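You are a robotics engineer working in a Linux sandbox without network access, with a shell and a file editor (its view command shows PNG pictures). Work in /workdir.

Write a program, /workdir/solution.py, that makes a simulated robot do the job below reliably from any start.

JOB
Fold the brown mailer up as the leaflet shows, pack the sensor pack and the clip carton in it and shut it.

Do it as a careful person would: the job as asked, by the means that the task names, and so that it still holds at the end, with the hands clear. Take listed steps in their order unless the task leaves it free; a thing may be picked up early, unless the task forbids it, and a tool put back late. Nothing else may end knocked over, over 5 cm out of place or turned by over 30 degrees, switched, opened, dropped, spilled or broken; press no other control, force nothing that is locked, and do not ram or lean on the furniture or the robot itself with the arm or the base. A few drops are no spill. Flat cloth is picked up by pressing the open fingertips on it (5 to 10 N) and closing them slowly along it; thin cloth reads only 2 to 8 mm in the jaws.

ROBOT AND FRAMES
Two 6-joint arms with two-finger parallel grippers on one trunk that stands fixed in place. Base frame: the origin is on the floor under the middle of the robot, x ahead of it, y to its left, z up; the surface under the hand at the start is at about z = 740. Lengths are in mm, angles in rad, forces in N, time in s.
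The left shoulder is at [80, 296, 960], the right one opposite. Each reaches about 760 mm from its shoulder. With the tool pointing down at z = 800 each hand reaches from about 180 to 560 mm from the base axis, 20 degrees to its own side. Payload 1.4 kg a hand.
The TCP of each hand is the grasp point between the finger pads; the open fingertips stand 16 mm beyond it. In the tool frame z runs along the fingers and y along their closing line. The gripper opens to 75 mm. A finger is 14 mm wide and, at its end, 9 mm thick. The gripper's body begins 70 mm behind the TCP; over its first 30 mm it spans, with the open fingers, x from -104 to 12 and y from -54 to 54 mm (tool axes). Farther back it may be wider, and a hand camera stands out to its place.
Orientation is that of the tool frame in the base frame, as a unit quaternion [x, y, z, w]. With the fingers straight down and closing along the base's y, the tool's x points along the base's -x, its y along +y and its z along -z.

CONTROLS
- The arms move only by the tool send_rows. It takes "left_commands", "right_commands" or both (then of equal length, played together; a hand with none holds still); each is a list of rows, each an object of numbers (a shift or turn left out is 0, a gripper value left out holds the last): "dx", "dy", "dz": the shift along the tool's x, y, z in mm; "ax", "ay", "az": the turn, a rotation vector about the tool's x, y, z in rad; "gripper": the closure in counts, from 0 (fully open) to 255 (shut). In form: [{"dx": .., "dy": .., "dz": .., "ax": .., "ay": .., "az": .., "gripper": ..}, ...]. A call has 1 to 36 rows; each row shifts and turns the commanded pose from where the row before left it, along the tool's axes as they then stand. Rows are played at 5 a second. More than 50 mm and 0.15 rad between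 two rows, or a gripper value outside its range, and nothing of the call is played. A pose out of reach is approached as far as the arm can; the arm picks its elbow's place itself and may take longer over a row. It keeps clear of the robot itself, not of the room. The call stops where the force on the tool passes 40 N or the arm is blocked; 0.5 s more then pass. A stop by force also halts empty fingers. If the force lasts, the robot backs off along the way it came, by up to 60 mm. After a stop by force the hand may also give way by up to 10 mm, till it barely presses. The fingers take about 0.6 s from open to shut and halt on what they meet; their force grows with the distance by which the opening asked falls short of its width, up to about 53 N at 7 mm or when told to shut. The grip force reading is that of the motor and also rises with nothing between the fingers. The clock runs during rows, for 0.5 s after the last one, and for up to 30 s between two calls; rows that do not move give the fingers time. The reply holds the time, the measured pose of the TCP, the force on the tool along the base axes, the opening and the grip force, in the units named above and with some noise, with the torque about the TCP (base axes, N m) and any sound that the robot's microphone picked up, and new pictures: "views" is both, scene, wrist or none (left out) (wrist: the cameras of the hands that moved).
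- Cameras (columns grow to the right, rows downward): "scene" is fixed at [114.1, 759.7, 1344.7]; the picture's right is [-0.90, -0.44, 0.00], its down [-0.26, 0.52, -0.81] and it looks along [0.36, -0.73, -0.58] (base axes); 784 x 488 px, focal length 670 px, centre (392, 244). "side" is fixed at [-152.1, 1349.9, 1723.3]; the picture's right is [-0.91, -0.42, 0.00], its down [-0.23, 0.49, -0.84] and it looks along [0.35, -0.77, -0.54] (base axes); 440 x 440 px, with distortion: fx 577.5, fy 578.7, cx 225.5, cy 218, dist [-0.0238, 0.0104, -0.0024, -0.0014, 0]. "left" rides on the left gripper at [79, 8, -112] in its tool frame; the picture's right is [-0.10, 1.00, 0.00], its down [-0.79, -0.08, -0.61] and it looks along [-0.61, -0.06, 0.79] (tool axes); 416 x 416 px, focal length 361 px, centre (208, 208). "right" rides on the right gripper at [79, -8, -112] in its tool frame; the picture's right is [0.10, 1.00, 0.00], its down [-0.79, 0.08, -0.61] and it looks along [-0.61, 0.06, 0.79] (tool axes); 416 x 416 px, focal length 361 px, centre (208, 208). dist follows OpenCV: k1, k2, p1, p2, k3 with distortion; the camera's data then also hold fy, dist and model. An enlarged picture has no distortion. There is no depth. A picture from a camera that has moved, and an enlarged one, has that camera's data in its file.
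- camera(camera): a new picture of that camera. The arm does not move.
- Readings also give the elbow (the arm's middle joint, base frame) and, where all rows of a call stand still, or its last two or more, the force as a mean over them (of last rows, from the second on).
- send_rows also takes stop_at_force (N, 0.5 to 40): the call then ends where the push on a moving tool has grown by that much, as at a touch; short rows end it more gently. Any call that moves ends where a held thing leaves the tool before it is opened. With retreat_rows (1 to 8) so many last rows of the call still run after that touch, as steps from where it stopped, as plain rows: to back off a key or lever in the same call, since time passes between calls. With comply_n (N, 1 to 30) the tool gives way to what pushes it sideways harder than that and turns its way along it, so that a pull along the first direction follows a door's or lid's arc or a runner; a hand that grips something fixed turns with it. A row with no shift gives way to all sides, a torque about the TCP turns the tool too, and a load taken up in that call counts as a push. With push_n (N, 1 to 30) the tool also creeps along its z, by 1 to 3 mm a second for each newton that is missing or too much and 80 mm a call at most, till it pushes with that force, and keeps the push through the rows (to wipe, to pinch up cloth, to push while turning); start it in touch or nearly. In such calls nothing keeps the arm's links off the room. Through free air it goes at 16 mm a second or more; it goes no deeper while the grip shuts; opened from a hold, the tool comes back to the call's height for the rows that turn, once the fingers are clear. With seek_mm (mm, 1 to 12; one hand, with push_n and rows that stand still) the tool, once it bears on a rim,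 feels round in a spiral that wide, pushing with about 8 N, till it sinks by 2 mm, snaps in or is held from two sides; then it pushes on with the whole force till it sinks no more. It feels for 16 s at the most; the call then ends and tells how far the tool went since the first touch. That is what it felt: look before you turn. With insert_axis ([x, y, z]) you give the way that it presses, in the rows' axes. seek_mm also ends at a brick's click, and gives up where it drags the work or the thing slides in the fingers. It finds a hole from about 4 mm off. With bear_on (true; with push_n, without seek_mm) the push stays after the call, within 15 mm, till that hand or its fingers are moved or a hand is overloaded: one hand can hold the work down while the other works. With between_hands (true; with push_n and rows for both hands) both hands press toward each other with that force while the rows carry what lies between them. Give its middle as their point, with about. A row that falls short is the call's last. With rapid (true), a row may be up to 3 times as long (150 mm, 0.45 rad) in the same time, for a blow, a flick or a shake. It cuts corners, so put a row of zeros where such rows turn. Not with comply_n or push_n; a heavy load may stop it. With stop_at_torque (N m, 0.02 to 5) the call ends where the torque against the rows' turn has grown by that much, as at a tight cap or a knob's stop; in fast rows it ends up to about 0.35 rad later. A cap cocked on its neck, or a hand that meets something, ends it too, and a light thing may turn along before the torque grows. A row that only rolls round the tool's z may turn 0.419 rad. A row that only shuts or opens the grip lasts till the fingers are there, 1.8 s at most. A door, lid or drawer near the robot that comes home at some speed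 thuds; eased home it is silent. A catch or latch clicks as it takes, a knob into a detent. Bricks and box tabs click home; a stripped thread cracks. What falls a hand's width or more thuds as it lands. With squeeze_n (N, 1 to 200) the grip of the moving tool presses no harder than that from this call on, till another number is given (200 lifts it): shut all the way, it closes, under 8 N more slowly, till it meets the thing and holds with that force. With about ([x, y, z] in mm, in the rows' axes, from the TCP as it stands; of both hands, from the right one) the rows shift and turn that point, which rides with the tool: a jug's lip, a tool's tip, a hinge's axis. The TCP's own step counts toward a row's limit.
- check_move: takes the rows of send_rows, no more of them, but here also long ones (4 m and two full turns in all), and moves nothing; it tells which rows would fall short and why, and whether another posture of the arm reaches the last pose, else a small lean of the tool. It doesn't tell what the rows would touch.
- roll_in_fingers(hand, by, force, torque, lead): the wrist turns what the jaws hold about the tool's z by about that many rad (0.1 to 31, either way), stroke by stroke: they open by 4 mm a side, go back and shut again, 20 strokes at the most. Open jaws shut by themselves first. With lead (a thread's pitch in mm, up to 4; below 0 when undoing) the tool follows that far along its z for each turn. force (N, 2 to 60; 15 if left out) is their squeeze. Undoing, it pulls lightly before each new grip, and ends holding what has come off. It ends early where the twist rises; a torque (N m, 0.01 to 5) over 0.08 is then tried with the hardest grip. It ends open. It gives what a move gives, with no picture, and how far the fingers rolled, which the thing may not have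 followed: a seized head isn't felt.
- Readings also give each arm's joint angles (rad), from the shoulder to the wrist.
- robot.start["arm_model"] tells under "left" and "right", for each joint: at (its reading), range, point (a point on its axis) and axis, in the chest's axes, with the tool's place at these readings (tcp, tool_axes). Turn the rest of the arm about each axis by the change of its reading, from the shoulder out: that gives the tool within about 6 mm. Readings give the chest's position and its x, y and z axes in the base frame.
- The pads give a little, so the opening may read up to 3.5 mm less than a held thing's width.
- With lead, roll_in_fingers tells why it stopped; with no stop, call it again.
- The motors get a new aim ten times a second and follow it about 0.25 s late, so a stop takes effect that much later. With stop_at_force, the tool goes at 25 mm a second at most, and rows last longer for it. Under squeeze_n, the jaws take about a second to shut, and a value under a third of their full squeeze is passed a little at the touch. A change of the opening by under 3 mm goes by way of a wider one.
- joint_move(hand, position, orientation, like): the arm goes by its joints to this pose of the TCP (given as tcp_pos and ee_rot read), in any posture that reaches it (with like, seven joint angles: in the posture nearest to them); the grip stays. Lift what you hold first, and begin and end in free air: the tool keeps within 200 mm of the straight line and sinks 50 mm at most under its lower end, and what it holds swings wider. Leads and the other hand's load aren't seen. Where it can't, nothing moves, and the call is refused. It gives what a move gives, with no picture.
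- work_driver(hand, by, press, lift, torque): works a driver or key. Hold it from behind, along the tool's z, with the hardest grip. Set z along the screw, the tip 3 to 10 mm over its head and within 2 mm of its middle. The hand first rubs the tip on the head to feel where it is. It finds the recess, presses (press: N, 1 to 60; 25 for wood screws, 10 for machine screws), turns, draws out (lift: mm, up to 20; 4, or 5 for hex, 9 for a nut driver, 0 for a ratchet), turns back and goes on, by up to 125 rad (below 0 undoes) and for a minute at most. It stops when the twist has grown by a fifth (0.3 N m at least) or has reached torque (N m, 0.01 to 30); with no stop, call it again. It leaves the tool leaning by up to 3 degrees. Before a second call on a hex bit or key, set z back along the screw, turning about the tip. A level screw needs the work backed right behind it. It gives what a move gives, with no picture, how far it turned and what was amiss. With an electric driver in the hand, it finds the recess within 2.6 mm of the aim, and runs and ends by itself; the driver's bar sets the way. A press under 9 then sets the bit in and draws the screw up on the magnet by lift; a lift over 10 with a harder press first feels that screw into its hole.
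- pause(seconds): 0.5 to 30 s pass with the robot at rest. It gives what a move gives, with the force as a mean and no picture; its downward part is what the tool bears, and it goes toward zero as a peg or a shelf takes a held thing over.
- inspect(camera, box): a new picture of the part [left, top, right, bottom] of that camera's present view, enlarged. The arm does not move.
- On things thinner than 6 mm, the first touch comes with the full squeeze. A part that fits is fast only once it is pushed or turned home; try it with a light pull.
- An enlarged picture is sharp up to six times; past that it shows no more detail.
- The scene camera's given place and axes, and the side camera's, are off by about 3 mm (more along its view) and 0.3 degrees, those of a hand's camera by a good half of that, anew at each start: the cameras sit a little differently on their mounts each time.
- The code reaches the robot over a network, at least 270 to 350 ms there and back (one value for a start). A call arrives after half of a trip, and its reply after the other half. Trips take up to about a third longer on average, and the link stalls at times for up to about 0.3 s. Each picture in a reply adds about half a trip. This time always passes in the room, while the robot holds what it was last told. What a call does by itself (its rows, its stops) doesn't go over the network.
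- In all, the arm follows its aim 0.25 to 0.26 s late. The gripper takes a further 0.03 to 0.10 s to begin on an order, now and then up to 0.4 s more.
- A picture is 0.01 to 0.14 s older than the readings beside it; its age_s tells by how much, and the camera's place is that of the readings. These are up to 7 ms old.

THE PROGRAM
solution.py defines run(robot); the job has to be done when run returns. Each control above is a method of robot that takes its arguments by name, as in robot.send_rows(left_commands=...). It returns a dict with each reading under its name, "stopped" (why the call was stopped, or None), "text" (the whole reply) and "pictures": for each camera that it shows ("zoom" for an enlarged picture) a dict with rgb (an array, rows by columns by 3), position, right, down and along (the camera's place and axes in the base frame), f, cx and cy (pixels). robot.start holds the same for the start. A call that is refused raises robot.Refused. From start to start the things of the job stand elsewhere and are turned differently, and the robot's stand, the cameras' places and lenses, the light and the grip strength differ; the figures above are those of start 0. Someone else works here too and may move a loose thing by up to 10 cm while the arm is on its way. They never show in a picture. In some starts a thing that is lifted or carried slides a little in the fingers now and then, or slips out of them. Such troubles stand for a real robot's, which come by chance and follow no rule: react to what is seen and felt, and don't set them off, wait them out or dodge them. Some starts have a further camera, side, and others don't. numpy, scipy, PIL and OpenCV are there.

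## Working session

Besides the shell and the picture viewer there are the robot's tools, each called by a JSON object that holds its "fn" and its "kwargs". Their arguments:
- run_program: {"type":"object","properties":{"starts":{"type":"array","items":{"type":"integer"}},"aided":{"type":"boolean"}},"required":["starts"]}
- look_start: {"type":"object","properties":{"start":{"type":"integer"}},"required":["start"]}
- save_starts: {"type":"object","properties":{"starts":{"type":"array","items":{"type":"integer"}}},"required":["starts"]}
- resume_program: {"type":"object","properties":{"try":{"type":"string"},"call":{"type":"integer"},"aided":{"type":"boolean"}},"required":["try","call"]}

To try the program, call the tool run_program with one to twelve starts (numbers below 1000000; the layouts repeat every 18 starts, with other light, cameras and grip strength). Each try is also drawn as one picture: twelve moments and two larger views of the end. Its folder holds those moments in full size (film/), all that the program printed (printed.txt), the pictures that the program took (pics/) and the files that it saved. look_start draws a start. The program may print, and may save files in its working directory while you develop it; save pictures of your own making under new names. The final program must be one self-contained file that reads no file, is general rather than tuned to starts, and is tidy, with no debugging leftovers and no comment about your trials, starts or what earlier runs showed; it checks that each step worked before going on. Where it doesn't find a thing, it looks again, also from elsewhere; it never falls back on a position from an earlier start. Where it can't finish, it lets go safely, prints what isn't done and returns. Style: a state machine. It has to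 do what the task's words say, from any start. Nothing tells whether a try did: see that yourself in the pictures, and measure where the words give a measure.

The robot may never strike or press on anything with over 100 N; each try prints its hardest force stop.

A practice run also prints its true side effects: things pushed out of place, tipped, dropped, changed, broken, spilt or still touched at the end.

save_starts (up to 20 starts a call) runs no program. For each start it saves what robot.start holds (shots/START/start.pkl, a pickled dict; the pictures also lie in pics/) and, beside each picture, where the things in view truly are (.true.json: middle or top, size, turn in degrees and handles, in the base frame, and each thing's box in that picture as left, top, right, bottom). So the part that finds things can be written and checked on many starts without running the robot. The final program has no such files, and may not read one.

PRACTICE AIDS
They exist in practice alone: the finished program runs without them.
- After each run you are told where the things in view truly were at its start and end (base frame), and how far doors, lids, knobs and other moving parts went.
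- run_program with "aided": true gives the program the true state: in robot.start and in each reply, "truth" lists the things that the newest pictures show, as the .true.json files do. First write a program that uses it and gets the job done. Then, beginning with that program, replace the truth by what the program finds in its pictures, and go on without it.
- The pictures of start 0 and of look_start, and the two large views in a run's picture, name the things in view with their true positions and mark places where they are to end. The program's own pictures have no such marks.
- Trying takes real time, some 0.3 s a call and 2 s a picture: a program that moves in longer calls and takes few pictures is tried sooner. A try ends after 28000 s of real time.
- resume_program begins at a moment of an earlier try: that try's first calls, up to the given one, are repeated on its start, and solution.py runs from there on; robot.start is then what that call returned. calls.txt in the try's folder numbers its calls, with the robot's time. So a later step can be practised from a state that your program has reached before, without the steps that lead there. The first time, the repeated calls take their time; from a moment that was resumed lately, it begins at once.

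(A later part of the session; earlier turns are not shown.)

```bash
cd /workdir && cat src/a_arm.py src/b_hands.py src/e_plan.py
```

```text
"""Folds the mailer as its leaflet shows, packs the sensor pack and the clip carton in it, and shuts it.

The job is a state machine (Job.run): each state does one step, looks at the result and names the next state.
Lengths are in mm and forces in N; the mailer's angles are in degrees, the joints' in rad.
"""
import re
from collections import Counter
from dataclasses import dataclass, replace
from functools import cached_property, lru_cache, partial
from itertools import product

import cv2
import numpy as np
from scipy.spatial.distance import cdist
from scipy.spatial.transform import Rotation

# ---------------------------------------------------------------- geometry

TABLE_Z = 740.0
UP = np.array([0, 0, 1.0])
DOWN = np.diag([-1.0, 1.0, -1.0])


def unit(v):
    return np.asarray(v, float) / np.linalg.norm(v)


def rot(v):
    return cv2.Rodrigues(np.array(v, float))[0]


def rotvec(R):
    return Rotation.from_matrix(R).as_rotvec()


def rot_z(a):
    c, s = np.cos(a), np.sin(a)
    return np.array([[c, -s, 0], [s, c, 0], [0, 0, 1.0]])


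def heading(v):
    return np.degrees(np.arctan2(v[1], v[0]))


def wrap(degrees, period=360):
    return (degrees + period / 2) % period - period / 2


def tool(azimuth, tilt=0.0, roll=0.0):
    """Fingers down, leaning by tilt so that they point toward azimuth; roll is about the vertical before the lean (degrees)."""
    az, t, r = np.radians([azimuth, tilt, roll])
    return rot_z(az) @ rot([0, -t, 0]) @ rot_z(r) @ DOWN


def best(options, score):
    """The option with the highest score, and that score."""
    return max(((option, score(option)) for option in options), key=lambda pair: pair[1])


# ---------------------------------------------------------------- the arms

SIDE = {'left': 1.0, 'right': -1.0}
OTHER = {'left': 'right', 'right': 'left'}
Q_LO = np.array([-2.583, -1.536, 0.035, -1.536, 0.035, -2.059])
Q_HI = np.array([3.019, 2.059, 3.054, 1.536, 3.107, 2.059])
Q_REF = np.array([0, 0, np.pi / 2, np.pi / 2, np.pi / 2, 0])
LINK_MASS = np.array([0, 1.47, 0.98, 0.47, 0.4, 0.7])


def chain(hand, q):
    """A point on each joint's axis and the TCP, the axes, and the tool's orientation."""
    s = SIDE[hand]
    pts = np.array([[60, 0, 919.1], [80, 0, 960], [80, 0, 1224], [325, 0, 1284], [325, 0, 1210], [325, 0, 1174.7], [281, 0, 1043.7]])
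    pts[:, 1] = 300 * s
    axes = np.array([[0, 0, -s], [0, 1, 0], [0, 1, 0], [0, 1, 0], [s, 0, 0], [0, 0, s]], float)
    R = DOWN
    for j in range(6):
        turn = rot(axes[j] * (q[j] - Q_REF[j]))
        pts[j + 1:] = (pts[j + 1:] - pts[j]) @ turn.T + pts[j]
        axes[j + 1:] = axes[j + 1:] @ turn.T
        R = turn @ R
    return pts, axes, R


def fk(hand, q):
    pts, _, R = chain(hand, q)
    return pts[6], R


def ik(hand, p, R, offsets=0.0):
    """Joint angles for a tool pose and how far inside the joints' ranges they lie (below 0: out of reach)."""
    s = SIDE[hand]
    w = p - R @ [44.0, 0, 166.3] - [60, 300 * s, 960]
    yaw = np.arctan2(w[1], w[0])
    T = rot_z(-yaw) @ R
    z = T[:, 2]
    pitch = np.arctan2(-z[0], -z[2])
    lean = np.arcsin(np.clip(z[1], -1, 1))
    rest = (rot([0, pitch, 0]) @ rot([lean, 0, 0])).T @ T @ DOWN.T
    roll = np.arctan2(rest[1, 0], rest[0, 0])
    r = np.hypot(w[0], w[1]) - 20 + 74 * np.sin(pitch)
    h = w[2] + 74 * np.cos(pitch)
    a, b, d = 264.0, np.hypot(245, 60), np.hypot(r, h)
    bend = np.arccos(np.clip((d * d - a * a - b * b) / (2 * a * b), -1, 1))
    q2 = np.arctan2(r, h) - np.arctan2(b * np.sin(bend), a + b * np.cos(bend))
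    q3 = bend + np.arctan2(60, 245)
    q = np.array([-s * yaw, q2, q3, pitch + np.pi - q2 - q3, np.pi / 2 + s * lean, s * roll]) - offsets
    return q, min((q - Q_LO).min(), (Q_HI - q).min(), (a + b - d) / 100)


def foot_pose(hand, error):
    """The turn and shift by which an arm's foot stands off its nominal place."""
    foot, turn = np.array([60, 300 * SIDE[hand], 919.0]), rot(error[9:])
    return turn, foot + error[6:9] - turn @ foot


def true_fk(hand, q, error):
    """As fk, for an arm with this error: six joint offsets, and the shift and turn of its foot."""
    (p, R), (turn, shift) = fk(hand, q + error[:6]), foot_pose(hand, error)
    return shift + turn @ p, turn @ R


def true_ik(hand, p, R, error):
    turn, shift = foot_pose(hand, error)
    return ik(hand, turn.T @ (p - shift), turn.T @ R, error[:6])


def weight_torque(hand, q):
    pts, axes, R = chain(hand, q)
    centres = np.vstack([pts[0], (pts[1:4] + pts[2:5]) / 2, pts[5], pts[6] + R @ [-40, 0, -90]])
    masses = np.cumsum(LINK_MASS[::-1])[::-1, None]
    levers = np.cumsum((LINK_MASS[:, None] * centres)[::-1], 0)[::-1] - masses * pts[:6]
    return (axes * np.cross(levers / 1000, -9.81 * UP)).sum(1)


@lru_cache
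def tool_balls(opening):
    half = opening / 2
    rail = max(32, half + 3)
    parts = [((0, y, 8), (-4, y + 10 * np.sign(y), -55), 7.5) for y in (-half - 3, half + 3)]
    parts += [((-8, y, 0), (-90, y + 8 * np.sign(y), -58), 8) for y in (-half - 4, half + 4)]
    parts += [((x, -rail, -78), (x, rail, -78), 15) for x in (-6, -48, -88)]
    parts += [((-44, 0, -100), (-44, 0, -175), 31), ((-85, 0, -95), (-85, 0, -100), 15)]
    parts += [((0, 0, -120), (82, 0, -118), 12), ((82, 0, -116), (84, 0, -118), 19)]
    return np.vstack([np.linspace(a, b, 7) for a, b, _ in parts]), np.repeat([r for _, _, r in parts], 7)


def arm_balls(hand, p, R, opening=0.0):
    """The gripper and the arm behind it as balls: centres and radii. The last 28 are the arm's, of them the last 7 the upper arm's."""
    pts, axes, _ = chain(hand, ik(hand, p, R)[0])
    out = axes[4] * SIDE[hand]
    links = np.linspace([pts[4] + 35 * out, pts[3], pts[2], pts[1]], [pts[4] + 62 * out, pts[4], pts[3], pts[2]], 7, axis=1)
    C, r = tool_balls(round(opening))
    return np.vstack([p + C @ R.T, *links]), np.r_[r, np.repeat([45, 50, 45, 45], 7)]


def ball_gap(a, b):
    return (cdist(a[0], b[0]) - a[1][:, None] - b[1]).min()


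# ---------------------------------------------------------------- moving the hands

STIFFNESS = np.array([80, 80, 80, 10, 10, 10.0])
FRICTION_LAG = np.radians([0.15, 0.45, 0.4, 0.25, 0.14, 0.16])
DRIFT_GAIN = np.array([0.5, 0.25, 0.25, 0.35, 0.5, 0.5])
FLEX = 0.1
TIP = (0.0, 0.0, 16.0)
ROW_KEYS = ('dx', 'dy', 'dz', 'ax', 'ay', 'az')


class Snag(Exception):
    """A step did not go as planned."""


class Slip(Snag):
    """What lay between the fingers has left them."""


@dataclass
class Way:
    """The tool's point `at` lies at `p` and pushes with `push`; with `opening`, the fingers follow along."""
    p: np.ndarray
    R: np.ndarray
    push: np.ndarray = (0.0, 0.0, 0.0)
    at: np.ndarray = TIP
    opening: float = None

    def tcp(self):
        return self.p - self.R @ self.at

    def shifted(self, by, push=(0.0, 0.0, 0.0)):
        return replace(self, p=self.p + by, push=push)

    def backed(self, by):
        return self.shifted(-by * self.R[:, 2])

    def toward(self, other, u):
        start = self.tcp() + self.R @ other.at
        R = self.R @ rot(u * rotvec(self.R.T @ other.R))
        opening = None if None in (self.opening, other.opening) else (1 - u) * self.opening + u * other.opening
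        return Way(start + u * (other.p - start), R, (1 - u) * np.array(self.push) + u * np.array(other.push), other.at, opening)


def joint_line(hand, start, end):
    a, b = (ik(hand, w.tcp(), w.R)[0] for w in (start, end))
    n = int(np.abs((b - a) / [0.08, 0.08, 0.08, 0.12, 0.12, 0.13]).max()) + 1
    return [Way(*fk(hand, a + (b - a) * (k + 1) / n), at=(0, 0, 0)) for k in range(n - 1)] + [end]


def compliance(hand, way):
    """How far the tool's point gives way, in mm for each N."""
    pts, axes, _ = chain(hand, ik(hand, way.tcp(), way.R)[0])
    levers = np.cross(axes, way.p - pts[:6])
    return levers.T / STIFFNESS @ levers / 1000


class Hands:
    """Moves the tools in true coordinates, allowing for the joints' offsets, softness and friction."""

    def __init__(self, robot):
        self.robot, self.reply, self.clicks = robot, robot.start, 0
        self.offset = {h: np.zeros(12) for h in SIDE}
        self.command, self.opening, self.goal, self.lag = {}, {}, {}, {}
        for hand in SIDE:
            self.resync(hand)

    def reading(self, hand):
        return np.array(self.reply[hand + '_tcp_pos'], float), Rotation.from_quat(self.reply[hand + '_ee_rot']).as_matrix()

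    def joints(self, hand):
        """The joint angles with their flex under weight and load, but without their offsets."""
        q = ik(hand, *self.reading(hand))[0]
        return q + FLEX * (weight_torque(hand, q) / STIFFNESS + q - ik(hand, *self.command[hand])[0])

    def pose(self, hand):
        return true_fk(hand, self.joints(hand), self.offset[hand])

    def point(self, hand, at=TIP):
        p, R = self.pose(hand)
        return p + R @ at

    def gap(self, hand):
        return self.reply[hand + '_finger_gap']

    def margin(self, hand, way):
        """How far inside its joints' ranges the arm is in this pose."""
        return true_ik(hand, way.tcp(), way.R, self.offset[hand])[1]

    def resync(self, hand):
        self.command[hand], self.opening[hand] = self.reading(hand), self.gap(hand)
        self.goal[hand] = Way(self.point(hand), self.pose(hand)[1])
        self.lag[hand] = np.zeros(6)

    def recalibrate(self, hand, offset):
        self.offset[hand] = offset
        self.goal[hand] = Way(self.point(hand), self.pose(hand)[1])

    def move(self, step, settle=0, **ways):
        """Straight lines through the given ways, `step` mm a row; two hands go in time with each other."""
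        ways = {h: w if isinstance(w, list) else [w] for h, w in ways.items()}
        paths, last = {h: [] for h in ways}, {h: replace(self.goal[h], opening=self.opening[h]) for h in ways}
        for i in range(max(map(len, ways.values()))):
            ahead = {h: w[min(i, len(w) - 1)] for h, w in ways.items()}
            need = [[np.linalg.norm(w.p - last[h].toward(w, 0).p) / step,
                     np.linalg.norm(rotvec(last[h].R.T @ w.R)) / min(0.12, step / 80),
                     np.linalg.norm(np.subtract(w.push, last[h].push)) / 2.5,
                     0 if None in (w.opening, last[h].opening) else abs(w.opening - last[h].opening) / step] for h, w in ahead.items()]
            n = max(1, int(np.ceil(np.max(need) - 0.01)))
            for hand, way in ahead.items():
                paths[hand] += [last[hand].toward(way, (k + 1) / n) for k in range(n)]
            last = ahead
        self._play(paths, step <= 15, settle)

    def swing(self, hand, *ways):
        """A quick move through free air, straight in the joints from each pose to the next."""
        legs = zip((self.goal[hand],) + ways, ways)
        self._play({hand: [w for a, b in legs for w in joint_line(hand, a, b) + [b]]}, False, 1)
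        aim, reached = ik(hand, *self.command[hand])[0], ik(hand, *self.reading(hand))[0]
        self.command[hand] = fk(hand, aim + DRIFT_GAIN * np.clip(reached - aim, -0.03, 0.03))

    def grip(self, squeeze=200, **openings):
        self._send({h: [self._closure(h, w)] for h, w in openings.items()}, squeeze_n=squeeze)

    def wait(self, seconds):
        self.reply = self.robot.pause(seconds=seconds)
        if self.reply['stopped']:
            for hand in SIDE:
                self.resync(hand)
            raise Snag('the arm was stopped: %s' % self.reply['stopped'])

    def picture(self, *hands):
        self._send({h: [{'dx': 0.0}] * 2 for h in hands}, views='wrist')
        return self.reply['pictures']

    def _closure(self, hand, opening):
        self.opening[hand] = opening
        return {'gripper': float(np.clip(255 * (1 - opening / 75), 0, 255))}

    def _aim(self, hand, way, slow):
        """The pose to command so that the tool comes to lie, and push, as the way says."""
        before, q = (true_ik(hand, w.tcp(), w.R, self.offset[hand])[0] for w in (self.goal[hand], way))
        self.lag[hand] = np.clip(self.lag[hand] + 2 * (q - before), -FRICTION_LAG, FRICTION_LAG)
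        self.goal[hand] = replace(way, opening=None)
        pts, axes, _ = chain(hand, q)
        torque = np.cross(axes, pts[6] + way.R @ way.at - pts[:6]) @ way.push / 1000
        give = ((1 + FLEX) * torque - FLEX * weight_torque(hand, q)) / STIFFNESS
        return fk(hand, np.clip(q + slow * self.lag[hand] + give, Q_LO + 0.02, Q_HI - 0.02))

    def _play(self, paths, slow, settle):
        rows = {h: [] for h in paths}
        for ways in zip(*paths.values()):
            steps = {}
            for hand, way in zip(paths, ways):
                (p0, R0), (p1, R1) = self.command[hand], self._aim(hand, way, slow)
                steps[hand] = R0.T @ (p1 - p0), rotvec(R0.T @ R1)
                self.command[hand] = p1, R1
            n = max(int(max(np.linalg.norm(d) / 49, np.linalg.norm(a) / 0.149)) + 1 for d, a in steps.values())
            for (hand, (d, a)), way in zip(steps.items(), ways):
                rows[hand] += [dict(zip(ROW_KEYS, np.r_[rot(a * i / n).T @ d / n, a / n].tolist())) for i in range(n)]
                if way.opening is not None and abs(way.opening - self.opening[hand]) > 3.2:
                    rows[hand][-1].update(self._closure(hand, way.opening))
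        self._send({h: r + [{'dx': 0.0}] * settle for h, r in rows.items()})

    def _send(self, rows, **options):
        for i in range(0, max(map(len, rows.values())), 36):
            try:
                self.reply = self.robot.send_rows(**{h + '_commands': r[i:i + 36] for h, r in rows.items()}, **options)
                self.clicks += self.reply['text'].count('click')
                short = np.array(re.findall(r'short by ([\d.]+) mm and ([\d.]+) rad', self.reply['text']), float).reshape(-1, 2).sum(0)
                trouble = self.reply['stopped'] or ((short > (4, 0.09)).any() and 'a pose was out of reach')
            except self.robot.Refused as refusal:
                trouble = refusal
            if trouble:
                for hand in rows:
                    self.resync(hand)
                raise (Slip if 'left the tool' in str(trouble) else Snag)('the arm was stopped: %s' % trouble)


# ---------------------------------------------------------------- shaping the moves

CREASE_STIFFNESS = 0.0135


def support(R, direction):
    """The point of the shut fingertips that leads when they move in this direction."""
    x, y, _ = np.tanh(8 * (direction @ R))
    return np.array([7 * x, 9 * y, 16.0])


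def sole(R):
    return support(R, -UP)


def tool_gap(way, opening, cloud):
    """The least distance from the gripper, apart from its very tips, to these points."""
    x, y, z = ((cloud - way.tcp()) @ way.R).T
    s, y = 16 - z, np.abs(y)
    between = opening / 2 - y if opening else -y - 99
    fingers = 16 - s, s - 81, x - 7, -(x + 7 + s) / 1.41, y - opening / 2 - np.interp(s, (25, 81), (9, 29)), between
    body = 81 - s, s - 118, x - 12, -x - 104, y - max(45, opening / 2 + 17)
    wrist = 103 - s, s - 230, np.hypot(x + 44, y) - 32
    camera = 112 - s, s - 160, -x, x - 103, y - 28
    return min(np.max(part, 0).min() for part in (fingers, body, wrist, camera))


def looking_at(target, R, distance):
    """The pose in which the hand's camera looks past the fingertips at `target` from this far."""
    return Way(np.asarray(target) - distance * R @ unit([-0.5, 0.0, 0.86]), R, at=(79.0, 0.0, -112.0))


def leaning(box, sideways, forward, roll=0):
    """The tool pointing down, its wrist leaning toward the mailer's right and toward its front (degrees)."""
    return rot(box.way(0, np.radians(sideways))) @ tool(box.yaw + 90, forward, roll)


def on_face(box, name, x, y, R, force):
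    """The fingertips pressing on a panel's outer face."""
    return Way(box.on(name, x, y, 0), R, force * box.normal(name), support(R, box.normal(name)))


def wall_grasp(box, x, roll, skew, raised=0.0, lean=0.0):
    """The pinch on the upright front wall, with the base raised about the back crease and the wall leaning back."""
    crease = box.at(x, 53.5 - 107 * np.cos(np.radians(raised)), 1 + 107 * np.sin(np.radians(raised)))
    turn = rot(np.radians(-lean) * box.way(1, 0))
    return Way(crease + 30 * turn @ UP, turn @ tool(box.yaw + roll, skew))


def linkage_push(point, creases, moments, axis):
    """The force at a point that gives these moments (N mm) at two parallel creases."""
    levers = np.cross(axis, point - np.array(creases))
    return levers.T @ np.linalg.solve(levers @ levers.T + 40 * np.eye(2), moments)


class Flap:
    """A panel turning on its crease, seen in the section that lies `along` mm from the middle of the crease."""

    def __init__(self, box, name, along=0.0):
        parent, hinge, axis, outline = PANELS[name]
        (R, t), out = box.frames()[parent], np.cross(UP, axis)
        depth = (outline - hinge[:2]) @ out[:2]
        span = outline[np.abs(depth) < 1] @ np.abs(axis[:2])
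        self.hinge = t + R @ (hinge + np.abs(axis) * (span.mean() + along))
        self.out, self.up, self.length = R @ out, R[:, 2], depth.max()
        self.stiffness, self.rest = CREASE_STIFFNESS * np.ptp(span), box.angle[name]

    def moment(self, angle):
        return self.stiffness * np.clip(angle - self.rest, 0, 0.45 * angle + 4)

    def ray(self, angle):
        return np.cos(np.radians(angle)) * self.out + np.sin(np.radians(angle)) * self.up

    def turn(self, tilt, roll, skew=0):
        """The tool with the flat of its fingers toward the crease, leaning away from it by tilt and along it by skew."""
        return rot(np.radians(skew) * self.out) @ tool(heading(-self.out), tilt, roll)

    def face(self, R, angle, radius, load=1.0, bite=0.0):
        """The fingertips on the panel's outer face; while it is flatter than the fingers, its edge lies on their flat."""
        normal = self.ray(angle + 90)
        if normal @ R[:, 2] < 0:
            grip = 2.5 * np.clip(-4 * (normal @ R[:, 2]) - 2.2, 0, 1) * self.ray(angle)
            at = support(R, -self.out) - (self.length - radius) * UP
            return Way(self.hinge + self.length * self.ray(angle), R, load * (self.moment(angle) / self.length * normal - grip), at)
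        push = load * self.moment(angle) / radius * (normal - bite * self.ray(angle))
        return Way(self.hinge + radius * self.ray(angle) - normal, R, push, support(R, normal - 0.5 * self.out * (angle < 90)))

    def arc(self, R, start, end, radius, load=1.0, bite=0.0):
        return [self.face(R, a, radius, load, bite) for a in np.linspace(start, end, int(abs(end - start) / 12) + 2)]

    def edge(self, R, angle, beyond=0.0, down=0.0, inward=0.0):
        """The fingertips against the panel's free edge."""
        push = -down * UP - inward * self.ray(angle) + self.moment(angle) / self.length * self.ray(angle + 90)
        return Way(self.hinge + (self.length + beyond) * self.ray(angle) - UP, R, push, support(R, -self.out))


def rolling_ways(box, side):
    """The ways that push a side panel up and curl it over the ears; halfway the other finger comes to lie on the outer wall."""
    s = SIGN[side]

    def contact(outer, curl, lean, opening=None):
        top = min(0.8 * curl, 100)
        shape = box.folded(**{'outer' + side: outer, 'top' + side: top, 'inner' + side: curl - top})
        R, normal = leaning(box, s * lean, 10 * (outer + curl > 190)), shape.normal('inner' + side)
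        inward, steep = np.sign(box.way(-s, 0) @ R[:, 1]), normal @ R[:, 2] > 0
        point = shape.on('inner' + side, s * (188 if steep else 205), -5, 0)
        if opening is None:
            opening = (shape.on('outer' + side, s * 120, 0, 0) - point) @ box.way(s, 0) / np.cos(np.radians(lean))
        at = (0, inward * (opening / 2 + 4.5) + 4.5 * np.tanh(8 * normal @ R[:, 1]), 16 if steep else 1)
        creases, moments = [shape.on('outer' + side, s * x, 0) for x in (85.7, 143.8)], (0.66 * outer + 6, 0.62 * top + 6)
        push = linkage_push(point, creases, moments, box.way(0, -s)) * min(1, outer / 40) if outer + curl < 160 else -2 * UP
        return Way(point, R, push, at, opening)

    outer, curl = box.angle['outer' + side], box.angle['top' + side] + box.angle['inner' + side]
    marks = [(28, 36, 42, 0), (44, 42, 42, 30), (60, 46, 42, 64), (78, 52, 42, 64), (92, 62, 42, 64),
             (95, 76, 36), (95, 92, 27), (93, 108, 14), (91, 124, 0), (90, 140, 0)]
    marks = [(max(m[0], outer), max(m[1], curl), *m[2:]) for m in marks if m[0] + m[1] > min(outer + curl + 25, 190)]
    return [contact(*m) for m in [(outer, curl, 42, 0), (outer + 12, curl + 8, 42, 0)] + marks]
```

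```bash
cd /workdir && sed -n 1,480p src/f_job.py
```

```text
# ---------------------------------------------------------------- the job

PLATFORM = (165.0, 865.0)
TRUNK = [(0, 0, z) for z in range(900, 1400, 50)] + [(60, 300, 910), (60, -300, 910), (70, 300, 960), (70, -300, 960)]
PACKING_PLACE = Placed((420, 0), -90)
SEARCH_SPOTS = [(400, 350), (400, -330), (420, 0), (520, 200), (520, -200), (280, 200), (280, -200), (500, 480), (500, -450)]
EARS = {side: ('back_ear' + side, 'front_ear' + side) for side in SIGN}
SIDE_WALL = {side: ('outer' + side, 'top' + side, 'inner' + side) for side in SIGN}


class Mover:
    """Gets the hands about without touching anything, and looks at the work."""

    def __init__(self, robot):
        self.hands = Hands(robot)
        self.eyes = Eyes(robot, self.hands)
        self.box, self.items, self.load = None, {}, {}
        self.depth, self.tabs, self.visits = 585.0, dict.fromkeys(SIGN, 0), Counter()

    def obstacles(self, *shapes):
        """Points of the items and of the card's raised parts, as it is and in these further shapes."""
        card = [box.raised() for box in (self.box,) + shapes if box]
        return np.vstack([np.zeros((0, 3))] + card + [item_points(*item) for item in self.items.items()])

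    def clearance(self, hand, way, opening=0.0, things=(), other=()):
        """How far (mm) an arm in this pose stays from the robot, the table, the leaflet, things and the other arm."""
        C, r = arm_balls(hand, way.tcp(), way.R, opening)
        off_tip = np.linalg.norm(C - way.tcp() - way.R @ TIP, axis=1) > 42 + opening / 5
        gaps = [(np.hypot(np.maximum(C[:, 0] - PLATFORM[0], 0), np.maximum(C[:, 2] - PLATFORM[1], 0)) - r).min(),
                (cdist(C[:-28], np.vstack([TRUNK, C[-7:]])).min(1) - r[:-28]).min() - 62,
                2 * (C[:, 2] - r - TABLE_Z)[off_tip].min(),
                (self.depth + 10 + 0.3 * (C[:, 2] - TABLE_Z) - C[:, 0] - r).min()]
        if len(things):
            gaps += [2 * tool_gap(way, opening, things), (cdist(C[-28:-7], things).min(1) - r[-28:-7]).min()]
            if hand in self.load:
                gaps.append(cdist(way.tcp() + self.load[hand] @ way.R.T, things).min())
        return min(gaps + [ball_gap((C, r), balls) - 5 for balls in other])

    def room(self, hand, way, *surroundings):
        """The lesser of the clearance and of the way left to the joints' ends."""
        margin = 250 * self.hands.margin(hand, way)
        if margin < 0:
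            return margin - 100
        return min(margin, self.clearance(hand, way, *surroundings)) + min(margin, 60) / 30 - 2

    def least_room(self, hand, ways, *surroundings):
        return min(self.room(hand, way, *surroundings) for way in ways)

    def lifted(self, hand, way, height, along):
        """A pose over this one, or back along the tool from it, leaning as far as the wrist needs to at that height."""
        back, radial = unit(UP - along * way.R[:, 2]), unit((way.tcp() - (60, 300 * SIDE[hand], 0)) * [1, 1, 0])
        tip = way.tcp() + way.R @ TIP
        tip = tip + max(0, TABLE_Z + height - tip[2]) / back[2] * back
        options = [(Way(tip, rot(np.radians(lean) * np.cross(radial, UP)) @ way.R), lean) for lean in (0, 12, 24, 36)]
        return best(options, lambda o: min(self.hands.margin(hand, o[0]), 0.03) - o[1] / 1000)[0][0]

    def travel(self, hand, way):
        """Brings a hand to a pose by the shortest route that, but for its ends, stays well clear of the work and the other arm."""
        hands = self.hands
        if hands.margin(hand, way) < -0.1:
            raise Snag('the %s hand cannot reach there' % hand)
        start, other = hands.goal[hand].shifted(0), hands.goal[OTHER[hand]]
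        around = hands.gap(hand), self.obstacles(), [arm_balls(OTHER[hand], other.tcp(), other.R, hands.gap(OTHER[hand]))]
        ends = [(w.tcp(), self.clearance(hand, w, *around)) for w in (start, way)]

        def spare(pose):
            wanted = min([35] + [gap + 0.25 * np.linalg.norm(pose.tcp() - p) for p, gap in ends])
            return self.clearance(hand, pose, *around) - wanted + 250 * min(0, hands.margin(hand, pose))

        found = []
        for height, along in [(0, 0)] + list(product((90, 130, 170, 210, 250), (0, 3))):
            route = [self.lifted(hand, w, height, along) for w in (start, way) if height] + [way]
            found.append((min(spare(w) for a, b in zip([start] + route, route) for w in joint_line(hand, a, b)), route))
            if found[-1][0] > -4:
                break
        score, route = max(found, key=lambda pair: pair[0])
        say('tight %s %.0f' % (hand, score), when=score < -14)
        hands.swing(hand, *route)

    def rest(self, *hands):
        for hand in hands or SIDE:
            way = Way(np.array([300, 340 * SIDE[hand], 930.0]), DOWN)
            if np.linalg.norm(self.hands.goal[hand].tcp() - way.tcp()) > 20:
                self.travel(hand, way)

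    def rise(self, hand, by=70):
        goal = self.hands.goal[hand]
        self.hands.move(6, **{hand: [goal.shifted(0), goal.shifted(10 * UP)]})
        self.hands.move(25, **{hand: goal.shifted(by * UP)})

    def let_go(self, hand, opening=40):
        self.hands.grip(**{hand: opening})
        self.hands.move(12, **{hand: self.hands.goal[hand].backed(50)})
        self.rest(hand)

    def back_off(self):
        """Frees the hands from whatever they touch."""
        hands = self.hands
        for hand in SIDE:
            try:
                if hands.point(hand)[2] < TABLE_Z + 185:
                    hands.resync(hand)
                    hands.grip(**{hand: min(75, hands.gap(hand) + 14)})
                    self.rise(hand, max(25, TABLE_Z + 90 - hands.point(hand)[2]))
            except Snag as snag:
                print('backing off:', snag)
        for hand in SIDE:
            try:
                self.rest(hand)
            except Snag as snag:
                print('backing off:', snag)

    def views_from(self, hand, ways):
        self.rest(OTHER[hand])
        views = []
        for way in ways:
            self.travel(hand, way)
            views += self.eyes.hand_views(hand)
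        return views

    def views_of_mailer(self):
        """Pictures from both sides, from the front and from the fixed cameras."""
        self.rest()
        self.hands.grip(left=0, right=0)
        target, things, views = self.box.points().mean(0) + 25 * UP, self.obstacles(), []
        for hand, s in SIDE.items():
            ways = []
            for azimuth, distance in ((-80, 410), (-15, 380)):
                options = [(looking_at(target, tool(s * azimuth + turn, tilt), distance + more), abs(turn) / 3 + abs(tilt - 20) / 2 + more / 8)
                           for turn in (-25, 0, 25) for tilt in (10, 20, 35) for more in (0, 50)]
                (way, _), _ = best(options, lambda o: min(self.room(hand, o[0], 0, things), 45) - o[1])
                if self.room(hand, way, 0, things) > 8:
                    ways.append(way)
            views += self.views_from(hand, ways)
        self.rest()
        return views + self.eyes.fixed_views()

    def look(self, panels):
        """Fits the mailer's place and the angles of these panels; if it is not where it should be, looks again where it seems to be."""
        for _ in range(3 * bool(self.box)):
            found, match = self.eyes.fit_mailer(self.views_of_mailer(), self.box, panels)
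            if match > 0.5 and found.near(self.box, 45, 20):
                self.box = found
                return
            panels = set(panels) | {'front', 'back', 'lid', 'tuck'}
            self.box = found if match > 0.3 else self.box
        if self.box and match < 0.5:
            raise Snag('the mailer is not seen clearly')

    def overlook(self, hand, target):
        """A pose from which the hand's camera looks steeply down on a place."""
        things = self.obstacles()
        options = [(looking_at(target, tool(azimuth, tilt), 340), tilt) for azimuth in range(-90, 91, 30) for tilt in (-15, 0, 15, 30)]
        return best(options, lambda o: min(self.room(hand, o[0], 75, things), 40) - o[1] / 3)[0][0]

    def find(self, name):
        """Looks for an item where it was last seen, and then all over the table."""
        last = [self.items.pop(name).centre] if name in self.items else []
        for spot in last + [np.array([x, y, TABLE_Z]) for x, y in SEARCH_SPOTS]:
            hand = 'left' if spot[1] > 0 else 'right'
            self.hands.grip(**{hand: 75})
            place = self.eyes.spot_item(name, self.views_from(hand, [self.overlook(hand, spot)]), self.box, self.items)
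            if place:
                self.items[name] = place
                return place
        raise Snag('the %s is nowhere to be seen' % name)

    def survey(self):
        """Finds the flat blank and the items, and measures the arms' offsets on the blank's outline."""
        hands, eyes = self.hands, self.eyes
        hands.grip(left=0, right=0)
        self.rest()
        views = eyes.fixed_views()
        for hand, s in SIDE.items():
            views += self.views_from(hand, [looking_at((420, y, TABLE_Z), tool(azimuth * s, 5), 400) for y, azimuth in ((300 * s, 0), (50 + 30 * s, -45))])
        box = search_table(views, Mailer((0, 0), 0))[0]
        eyes.calibrate(views, box, (45, 35, 25, 16, 10, 6, 4))
        self.depth = max(self.depth, box.points()[:, 0].max() + 15)
        close = [view for hand in SIDE for view in self.views_from(hand, self.calibration_ways(hand, box))]
        quality = eyes.calibrate(views + close, box, (16, 10, 6, 4, 3, 3))
        say('quality %.2f' % quality)
        if quality < 0.4:
            raise Snag('the blank is not seen clearly')
        self.box = box
        for name in ITEM_SIZE:
            place = eyes.spot_item(name, views, box, self.items)
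            if place:
                self.items[name] = place
            self.depth = max(self.depth, self.find(name).centre[0] + 60)

    def calibration_ways(self, hand, box, count=10):
        """Poses that show the blank to the hand's camera, as unlike each other as can be."""
        options = []
        for k, (azimuth, tilt, roll) in enumerate(product(range(-150, 151, 30), (5, 25, 45), range(-135, 181, 45))):
            way = looking_at(box.at(0, 40), tool(azimuth, tilt, roll), (230, 330)[k % 2])
            if way.p[2] > TABLE_Z + 0.55 * (230, 330)[k % 2] and way.tcp()[2] > TABLE_Z + 85 and self.room(hand, way) > 35:
                options.append(way)
        if not options:
            return []
        q = np.array([ik(hand, w.tcp(), w.R)[0] for w in options])
        chosen = [int(np.linalg.norm(q - q.mean(0), axis=1).argmin())]
        while len(chosen) < min(count, len(options)):
            chosen.append(int(cdist(q, q[chosen]).min(1).argmax()))
        return [options[i] for i in sorted(chosen, key=lambda i: q[i, 5])]


class Folder(Mover):
    """The steps of the job, one method each."""

    def touch_down(self, hand, way, force, height=70):
        """Sets the fingertips down from above and keeps them pressed; tells how much higher than expected they met something."""
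        self.travel(hand, way.shifted(height * UP))
        self.hands.move(20, **{hand: way.shifted(18 * UP)})
        try:
            self.hands.move(5, settle=1, **{hand: [way.shifted(-3 * UP), way.shifted(-2 * UP, -force * UP)]})
        except Snag:
            self.hands.move(5, settle=1, **{hand: way.shifted(-2 * UP, -0.75 * force * UP)})
        return self.hands.point(hand, sole(way.R))[2] - (way.tcp() + way.R @ sole(way.R))[2]

    def holding_way(self, hand, points, work, things):
        """The roomiest way to press on one of these points while the other hand goes through `work`, and its room."""
        other = [arm_balls(OTHER[hand], w.tcp(), w.R, w.opening or 0) for w in work]
        turns = [tool(azimuth, tilt, roll) for azimuth in range(-150, 151, 25) for tilt in (15, 30, 45) for roll in (-90, -45, 0, 45, 90)]
        way, _ = best((Way(p, R, at=sole(R)) for p in points for R in turns),
                      lambda w: min(40, self.room(hand, w, 0, things, other)) - 10 * w.R[2, 2])
        say('holder %.0f' % self.room(hand, way, 0, things, other), when=self.room(hand, way, 0, things, other) < 15)
        return way, self.room(hand, way, 0, things, other)

    def pry(self, hand, flap, R, to, preload):
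        """Raises the edge of a flat flap by friction, while the other hand holds the blank."""
        hands = self.hands
        level = self.touch_down(hand, flap.edge(R, 0, 12), 3, 50)
        flap.hinge = flap.hinge + np.clip(level, -3, 3) * UP
        hands.move(3, settle=1, **{hand: [flap.edge(R, 0, 0, 3, 3), flap.edge(R, 0, 0, 3, 5.5)]})
        say('edge %.1f' % level, hand)
        hands.move(2, **{hand: [flap.edge(R, 0, 0, 0, preload + 0.5), flap.edge(R, 500 / flap.length, 0, 0, preload)]})
        hands.move(flap.length / 15, **{hand: [flap.edge(R, a, 0, 0, f) for a, f in np.linspace((12, preload), (to, 3), 5)]})
        say('pried', hand)
        hands.move(10, **{hand: hands.goal[hand].shifted(min(6.4 * flap.length ** 0.5, flap.length - 25) * flap.out)})
        hands.move(20, **{hand: hands.goal[hand].shifted(40 * UP)})
        self.rise(OTHER[hand])

    # ---- getting hold of the blank

    def front_plan(self, tilts, path, end):
        """The best hand, section of the front wall and tool for this path, the other hand's hold, and the room that they have."""
        box, things, plans = self.box, self.obstacles(self.box.folded(front=end)), []

        def score(hand, along, tilt, roll, skew):
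            wall = Flap(box, 'front', along)
            ways = path(wall, wall.turn(tilt, roll, skew))
            digging = max(0, -wall.out @ compliance(hand, ways[0]) @ UP) * (tilt < 0)
            room = self.least_room(hand, ways, 0, things[things[:, 2] < TABLE_Z + 18] if not box.angle['front'] else ())
            return min(room, 35) - 20 * digging - abs(tilt - tilts[0]) / 4 - abs(skew) / 4 - abs(along) / 20

        for hand in SIDE:
            (along, *turn), room = best(product((-55, -35, 35, 55), tilts, (90, -90), (-20, 0, 20)), lambda o: score(hand, *o))
            if room > 0:
                wall = Flap(box, 'front', along)
                points = [box.at(x, y, 2) for x in (-50, 0, 50) for y in ((-10, 0) if end < 90 else (0, 12))]
                hold, hold_room = self.holding_way(OTHER[hand], points, path(wall, wall.turn(*turn)), things)
                plans.append((min(room, hold_room), hand, wall, wall.turn(*turn), hold))
                say('plan %s %s %s %.0f %.0f' % (hand, along, turn, room, hold_room))
        return max(plans, key=lambda plan: plan[0], default=(-99,) * 5)

    def prying_plan(self):
        return self.front_plan((-8, -18), lambda wall, R: [wall.edge(R, 0, 12), wall.edge(R, 52), wall.edge(R, 52, 30).shifted(40 * UP)], 52)

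    def raising_plan(self):
        return self.front_plan((35, 18, 0), lambda wall, R: [wall.face(R, 20, 42).shifted(15 * wall.out)] + wall.arc(R, 20, 118, 42)[::3], 118)

    def pry_front(self):
        room, hand, wall, R, hold = self.prying_plan()
        if min(room, self.raising_plan()[0]) < 12:
            return self.drag_blank()
        self.touch_down(OTHER[hand], hold, 11)
        self.pry(hand, wall, R, 52, (3, 4.2, 5)[self.visits['pry front wall'] % 3])
        self.box = self.box.folded(front=20)

    def raise_front(self):
        """Folds the front wall so far that it stays up as a handle."""
        room, hand, wall, R, hold = self.raising_plan()
        if room < 0:
            return self.drag_blank()
        hands, start = self.hands, wall.face(R, wall.rest, 42, 0)
        self.touch_down(OTHER[hand], hold, 10)
        self.travel(hand, start.shifted(18 * wall.out + 45 * UP))
        hands.move(10, **{hand: start.shifted(12 * wall.out)})
        hands.move(4, settle=1, **{hand: wall.arc(R, wall.rest, 118, 42)})
        say('118', hand)
        hands.move(8, **{hand: wall.arc(R, 118, 55, 44, 0)})
        hands.move(15, **{hand: hands.goal[hand].shifted(15 * wall.out + 60 * UP)})
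        self.box = self.box.folded(front=58)
        self.rise(OTHER[hand])

    def drag_blank(self):
        """Pushes the flat blank by an edge, so that its front wall comes where the hands have room."""
        box, things, options = self.box, self.obstacles(), []
        if box.angle['back'] > 50:
            raise Snag('the mailer lies out of reach')
        flat, middle = box.points(), box.points().mean(0)
        for name in ('innerR', 'innerL', 'wingR', 'wingL', 'tuck'):
            for point, normal in zip(*rim(PANELS[name][3], 20)):
                p, d = box.at(*point[:2]), -box.way(*normal)
                if cdist([p - 22 * d], flat).min() < 19:
                    continue
                spin = np.cross(p - middle, d)[2] / 130 ** 2
                shift = 90 / (1 + (130 * spin) ** 2)
                after = box.moved(middle + shift * d + rot_z(shift * spin) @ (box.centre - middle), box.yaw + np.degrees(shift * spin))
                edge = after.at(0, -111)
                cost = np.hypot(edge[0] - 400, max(0, abs(edge[1]) - 250)) + 5 * max(0, after.points()[:, 0].max() + 10 - self.depth)
                options += [(hand, Way(p, R, at=support(R, d)), d, after, cost)
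                            for hand in SIDE for R in (tool(heading(d), tilt, roll) for tilt in (-8, 5) for roll in (90, -90))]

        def score(option):
            hand, way, d, _, cost = option
            room = self.least_room(hand, [way.shifted(-14 * d), way.shifted(90 * d)], 0, things)
            return 10 * min(room - 25, 0) - 200 * max(0, d @ compliance(hand, way) @ UP) - cost

        (hand, way, d, after, _), _ = best(options, score)
        self.touch_down(hand, way.shifted(-14 * d), 3, 50)
        self.hands.move(4, settle=1, **{hand: [way.shifted(s * d, 2.5 * d - 3 * UP) for s in (0, 90)]})
        say('dragged', hand)
        self.hands.move(6, **{hand: way.shifted(80 * d + 6 * UP)})
        self.rise(hand)
        self.box = after

    def wall_opening(self):
        """How wide the fingers open for the front wall; once the side walls hold it, less will do."""
        return 30 if max(self.tabs.values()) else 55

    def pinch_front(self, hand, x, roll, skew):
        """Takes hold of the raised front wall and sets it upright."""
        hands, box, opening = self.hands, self.box, self.wall_opening()

        def grasp(lean):
            way = wall_grasp(box, x, roll, skew, 0, lean)
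            return way.shifted(box.way(0, 1) * (box.local(box.on('front', x, -93))[1] - box.local(way.tcp())[1]))

        lean = np.clip(box.angle['front'] - 90, -25, 10)
        share, _ = best((1, 0.5, 0), lambda u: min(self.least_room(hand, [grasp(u * lean), grasp(u * lean).backed(55)], opening), 12) + u)
        way = grasp(share * lean)
        hands.grip(**{hand: opening})
        self.travel(hand, way.backed(55))
        hands.move(10, settle=1, **{hand: way})
        hands.grip(30, **{hand: 0})
        hands.move(8, **{hand: wall_grasp(box, x, roll, skew)})
        say('pinched', hand)

    def carry(self, goal):
        """Takes the mailer by its front wall toward the goal, as far as a wrist allows, keeping it off the leaflet."""
        box, places = self.box, []
        for u in np.linspace(0, 1, 11):
            place = box.moved(box.centre + u * (goal.centre - box.centre), box.yaw + u * wrap(goal.yaw - box.yaw))
            x, _, z = place.points().T
            over = (x - (z - TABLE_Z) / 2).max() + 12 - self.depth if 0 < u < 1 else 0
            places.append(place.moved(place.centre - [max(over, 0), 0, 0], place.yaw))
        things = self.obstacles()
        behind = box.local(things)[:, 1]

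        def reach(plan):
            hand, *grasp = plan
            rooms = [self.least_room(hand, [w, w.backed(55)], 40) for w in (wall_grasp(place, *grasp) for place in places)]
            first = (self.clearance(hand, wall_grasp(box, *grasp), self.wall_opening(), things[behind > y]) + more for y, more in ((-35, 12), (60, -12)))
            rooms = np.minimum.accumulate(rooms + [-99]).clip(max=min(first))
            count = (rooms > 15).sum()
            return count + np.clip(rooms[count - 1], 0, 50) / 60 + (30 - abs(grasp[2]) + abs(grasp[0])) / 500

        (hand, *grasp), count = best(product(SIDE, (-40, 0, 40), (0, 180), (-15, 0, 15, 30)), reach)
        say('carry %s %s %.1f' % (hand, grasp, count))
        if count < 2:
            return self.drag_blank()
        ways = [wall_grasp(place, *grasp) for place in places[:int(count)]]
        self.pinch_front(hand, *grasp)
        self.hands.move(12, settle=2, **{hand: [w.shifted(3 * UP) for w in ways] + ways[-1:]})
        self.box = places[int(count) - 1].folded(front=max(box.angle['front'], 65))
        self.let_go(hand, self.wall_opening() - 15)

    # ---- the front and back walls, with the lid lying to one side

    def folding_place(self):
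        s = -1 if abs(self.box.yaw) < 90 else 1
        return Placed((np.clip(self.depth - 215, 378, 392), 135 * s), 90 + 90 * s)

    def hands_at_walls(self):
        """The hands on the side of the front wall and of the lid, and the roll that points their fingers ahead."""
        return ('right', 'left', 0) if abs(self.box.yaw) < 90 else ('left', 'right', 180)

    def fold_back_wall(self):
        """Holds the back wall down and swings the base up against it."""
        hands, box, (hand, holder, roll) = self.hands, self.box, self.hands_at_walls()

        def arc(start, end, load=1.0):
            ways = []
            for a in np.linspace(start, end, int(abs(end - start) / 10) + 2):
                ray, normal = (box.way(0, -np.cos(np.radians(t)), np.sin(np.radians(t))) for t in (a, a + 90))
                push = 0.022 * a * normal - np.interp(a, (30, 85, 110, 150), (0, 7.5, 7.5, 3.5)) * ray
                ways.append(wall_grasp(box, 0, roll, 35, a, 25 * max(0, a - 85) / 63).shifted(0, load * push))
            return ways

        upright = np.array([box.at(x, 53.5 + z / 8, z) for x in range(-200, 201, 10) for z in range(5, 110, 10)])
        hold, _ = self.holding_way(holder, [box.at(x, 85, 2) for x in (-40, 0, 40)], arc(0, 95)[::2], upright)
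        self.pinch_front(hand, 0, roll, 35)
        self.touch_down(holder, hold, 10)
        hands.move(8, settle=1, **{hand: arc(0, 95)})
        say(95, hand)
        self.rise(holder, 15)
        hands.move(20, **{holder: hands.goal[holder].shifted(box.way(0, 120, 30))})
        self.rest(holder)
        hands.move(6, settle=1, **{hand: arc(95, 148)})
        say(148, hand)
        hands.wait(3)
        hands.move(8, settle=1, **{hand: arc(148, 70, 0.5)})
        hands.move(8, settle=1, **{hand: arc(70, 0, 0) + [wall_grasp(box, 0, roll, 35, 0, 25).shifted(0, -2 * UP)]})
        hands.move(8, settle=1, **{hand: wall_grasp(box, 0, roll, 35, 0, -15)})
        self.box = box.folded(back=72, front=42)
        self.let_go(hand)

    def lean_lid_back(self):
        """Creases the lid backward, out of the hands' way, and with it pushes the back wall far past the upright."""
        hands, box, (holder, hand, roll) = self.hands, self.box, self.hands_at_walls()

        def grasp(back, lid, *moments):
            shape = box.folded(back=back, lid=lid)
            turn, crease = rot(np.radians(-min(42, 90 - back - lid)) * box.way(1, 0)), shape.on('lid', 0, 216.2)
            push = linkage_push(crease, [shape.on('back', 0, y) for y in (53.5, 111.4)], moments, box.way(1, 0))
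            return Way(crease + 14 * turn @ UP, turn @ tool(box.yaw + roll, 35), push)

        def through(*marks):
            return [grasp(*m) for a, b in zip(marks, marks[1:]) for m in np.linspace(a, b, 4)[1:]]

        back, lid = box.angle['back'], box.angle['lid']
        start = grasp(back, lid, 0, 0)
        fold = through((back, lid, 0, 0), (back - 8, min(lid, 0) - 10, -30, -25), (back + 12, -45, 20, -55),
                       (115, -72, 100, -80), (140, -80, 150, -85), (158, -84, 260, -90))
        hold, _ = self.holding_way(holder, [box.at(x, -32, 2) for x in (-50, 0, 50)], fold[::2], self.obstacles(box.folded(back=158, lid=-84)))
        self.touch_down(holder, hold, 10)
        hands.grip(**{hand: 55})
        self.travel(hand, start.backed(70))
        hands.move(12, settle=1, **{hand: start})
        hands.grip(30, **{hand: 0})
        say('tuck', hand)
        hands.move(5, settle=1, **{hand: fold})
        say('down', hand)
        hands.wait(8)
        hands.move(8, settle=1, **{hand: through((158, -84, 100, -50), (120, -70, 50, -40), (86, -44, 0, 0))})
        self.box = box.folded(back=85, lid=-44)
        self.let_go(hand)
        self.rise(holder)

    def fold_front_wall(self):
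        """Folds the front wall so far past the upright that it springs back to it."""
        hands, box, (hand, holder, _) = self.hands, self.box, self.hands_at_walls()
        wall = Flap(box, 'front', -35 * SIDE[hand])
        R, _ = best((wall.turn(45, roll) for roll in (90, -90)), lambda R: self.least_room(hand, wall.arc(R, 45, 150, 44)))
        points = [box.at(x * SIDE[hand], y, 2) for x in (60, 40) for y in (0, 10)]
        hold, _ = self.holding_way(holder, points, wall.arc(R, 45, 120, 44)[::2], self.obstacles(box.folded(front=120)))
        self.touch_down(holder, hold, 9)
        start = wall.face(R, wall.rest, 44, 0)
        self.travel(hand, start.shifted(40 * wall.out + 30 * UP))
        hands.move(12, **{hand: start.shifted(10 * wall.out)})
        hands.move(5, settle=1, **{hand: wall.arc(R, wall.rest, 125, 44, 1, 0.3)})
        self.rise(holder, 100)
        self.rest(holder)
        hands.move(4, settle=1, **{hand: [wall.face(R, a, r, 1, 0.6) for a, r in ((135, 42), (150, 38))]})
        hands.move(4, settle=1, **{hand: hands.goal[hand].shifted(0, -7 * UP)})
        say('front', hand)
        hands.wait(8)
        hands.move(6, **{hand: wall.arc(R, 150, 80, 44, 0)})
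        hands.move(12, **{hand: hands.goal[hand].shifted(30 * wall.out + 50 * UP)})
        self.box = box.folded(front=86)

    # ---- the ears and the side walls, with the lid away from the robot

    def fold_ears(self, side):
        """Folds the ears of one side so far round that they spring back to the side's crease.

        The other hand presses on the base with open fingers, which also keep the walls from leaning in."""
        hands, box, hand, s = self.hands, self.box, HAND_AT[side], SIGN[side]
        R = tool(box.yaw + 90 + 90 * s, 46)
```

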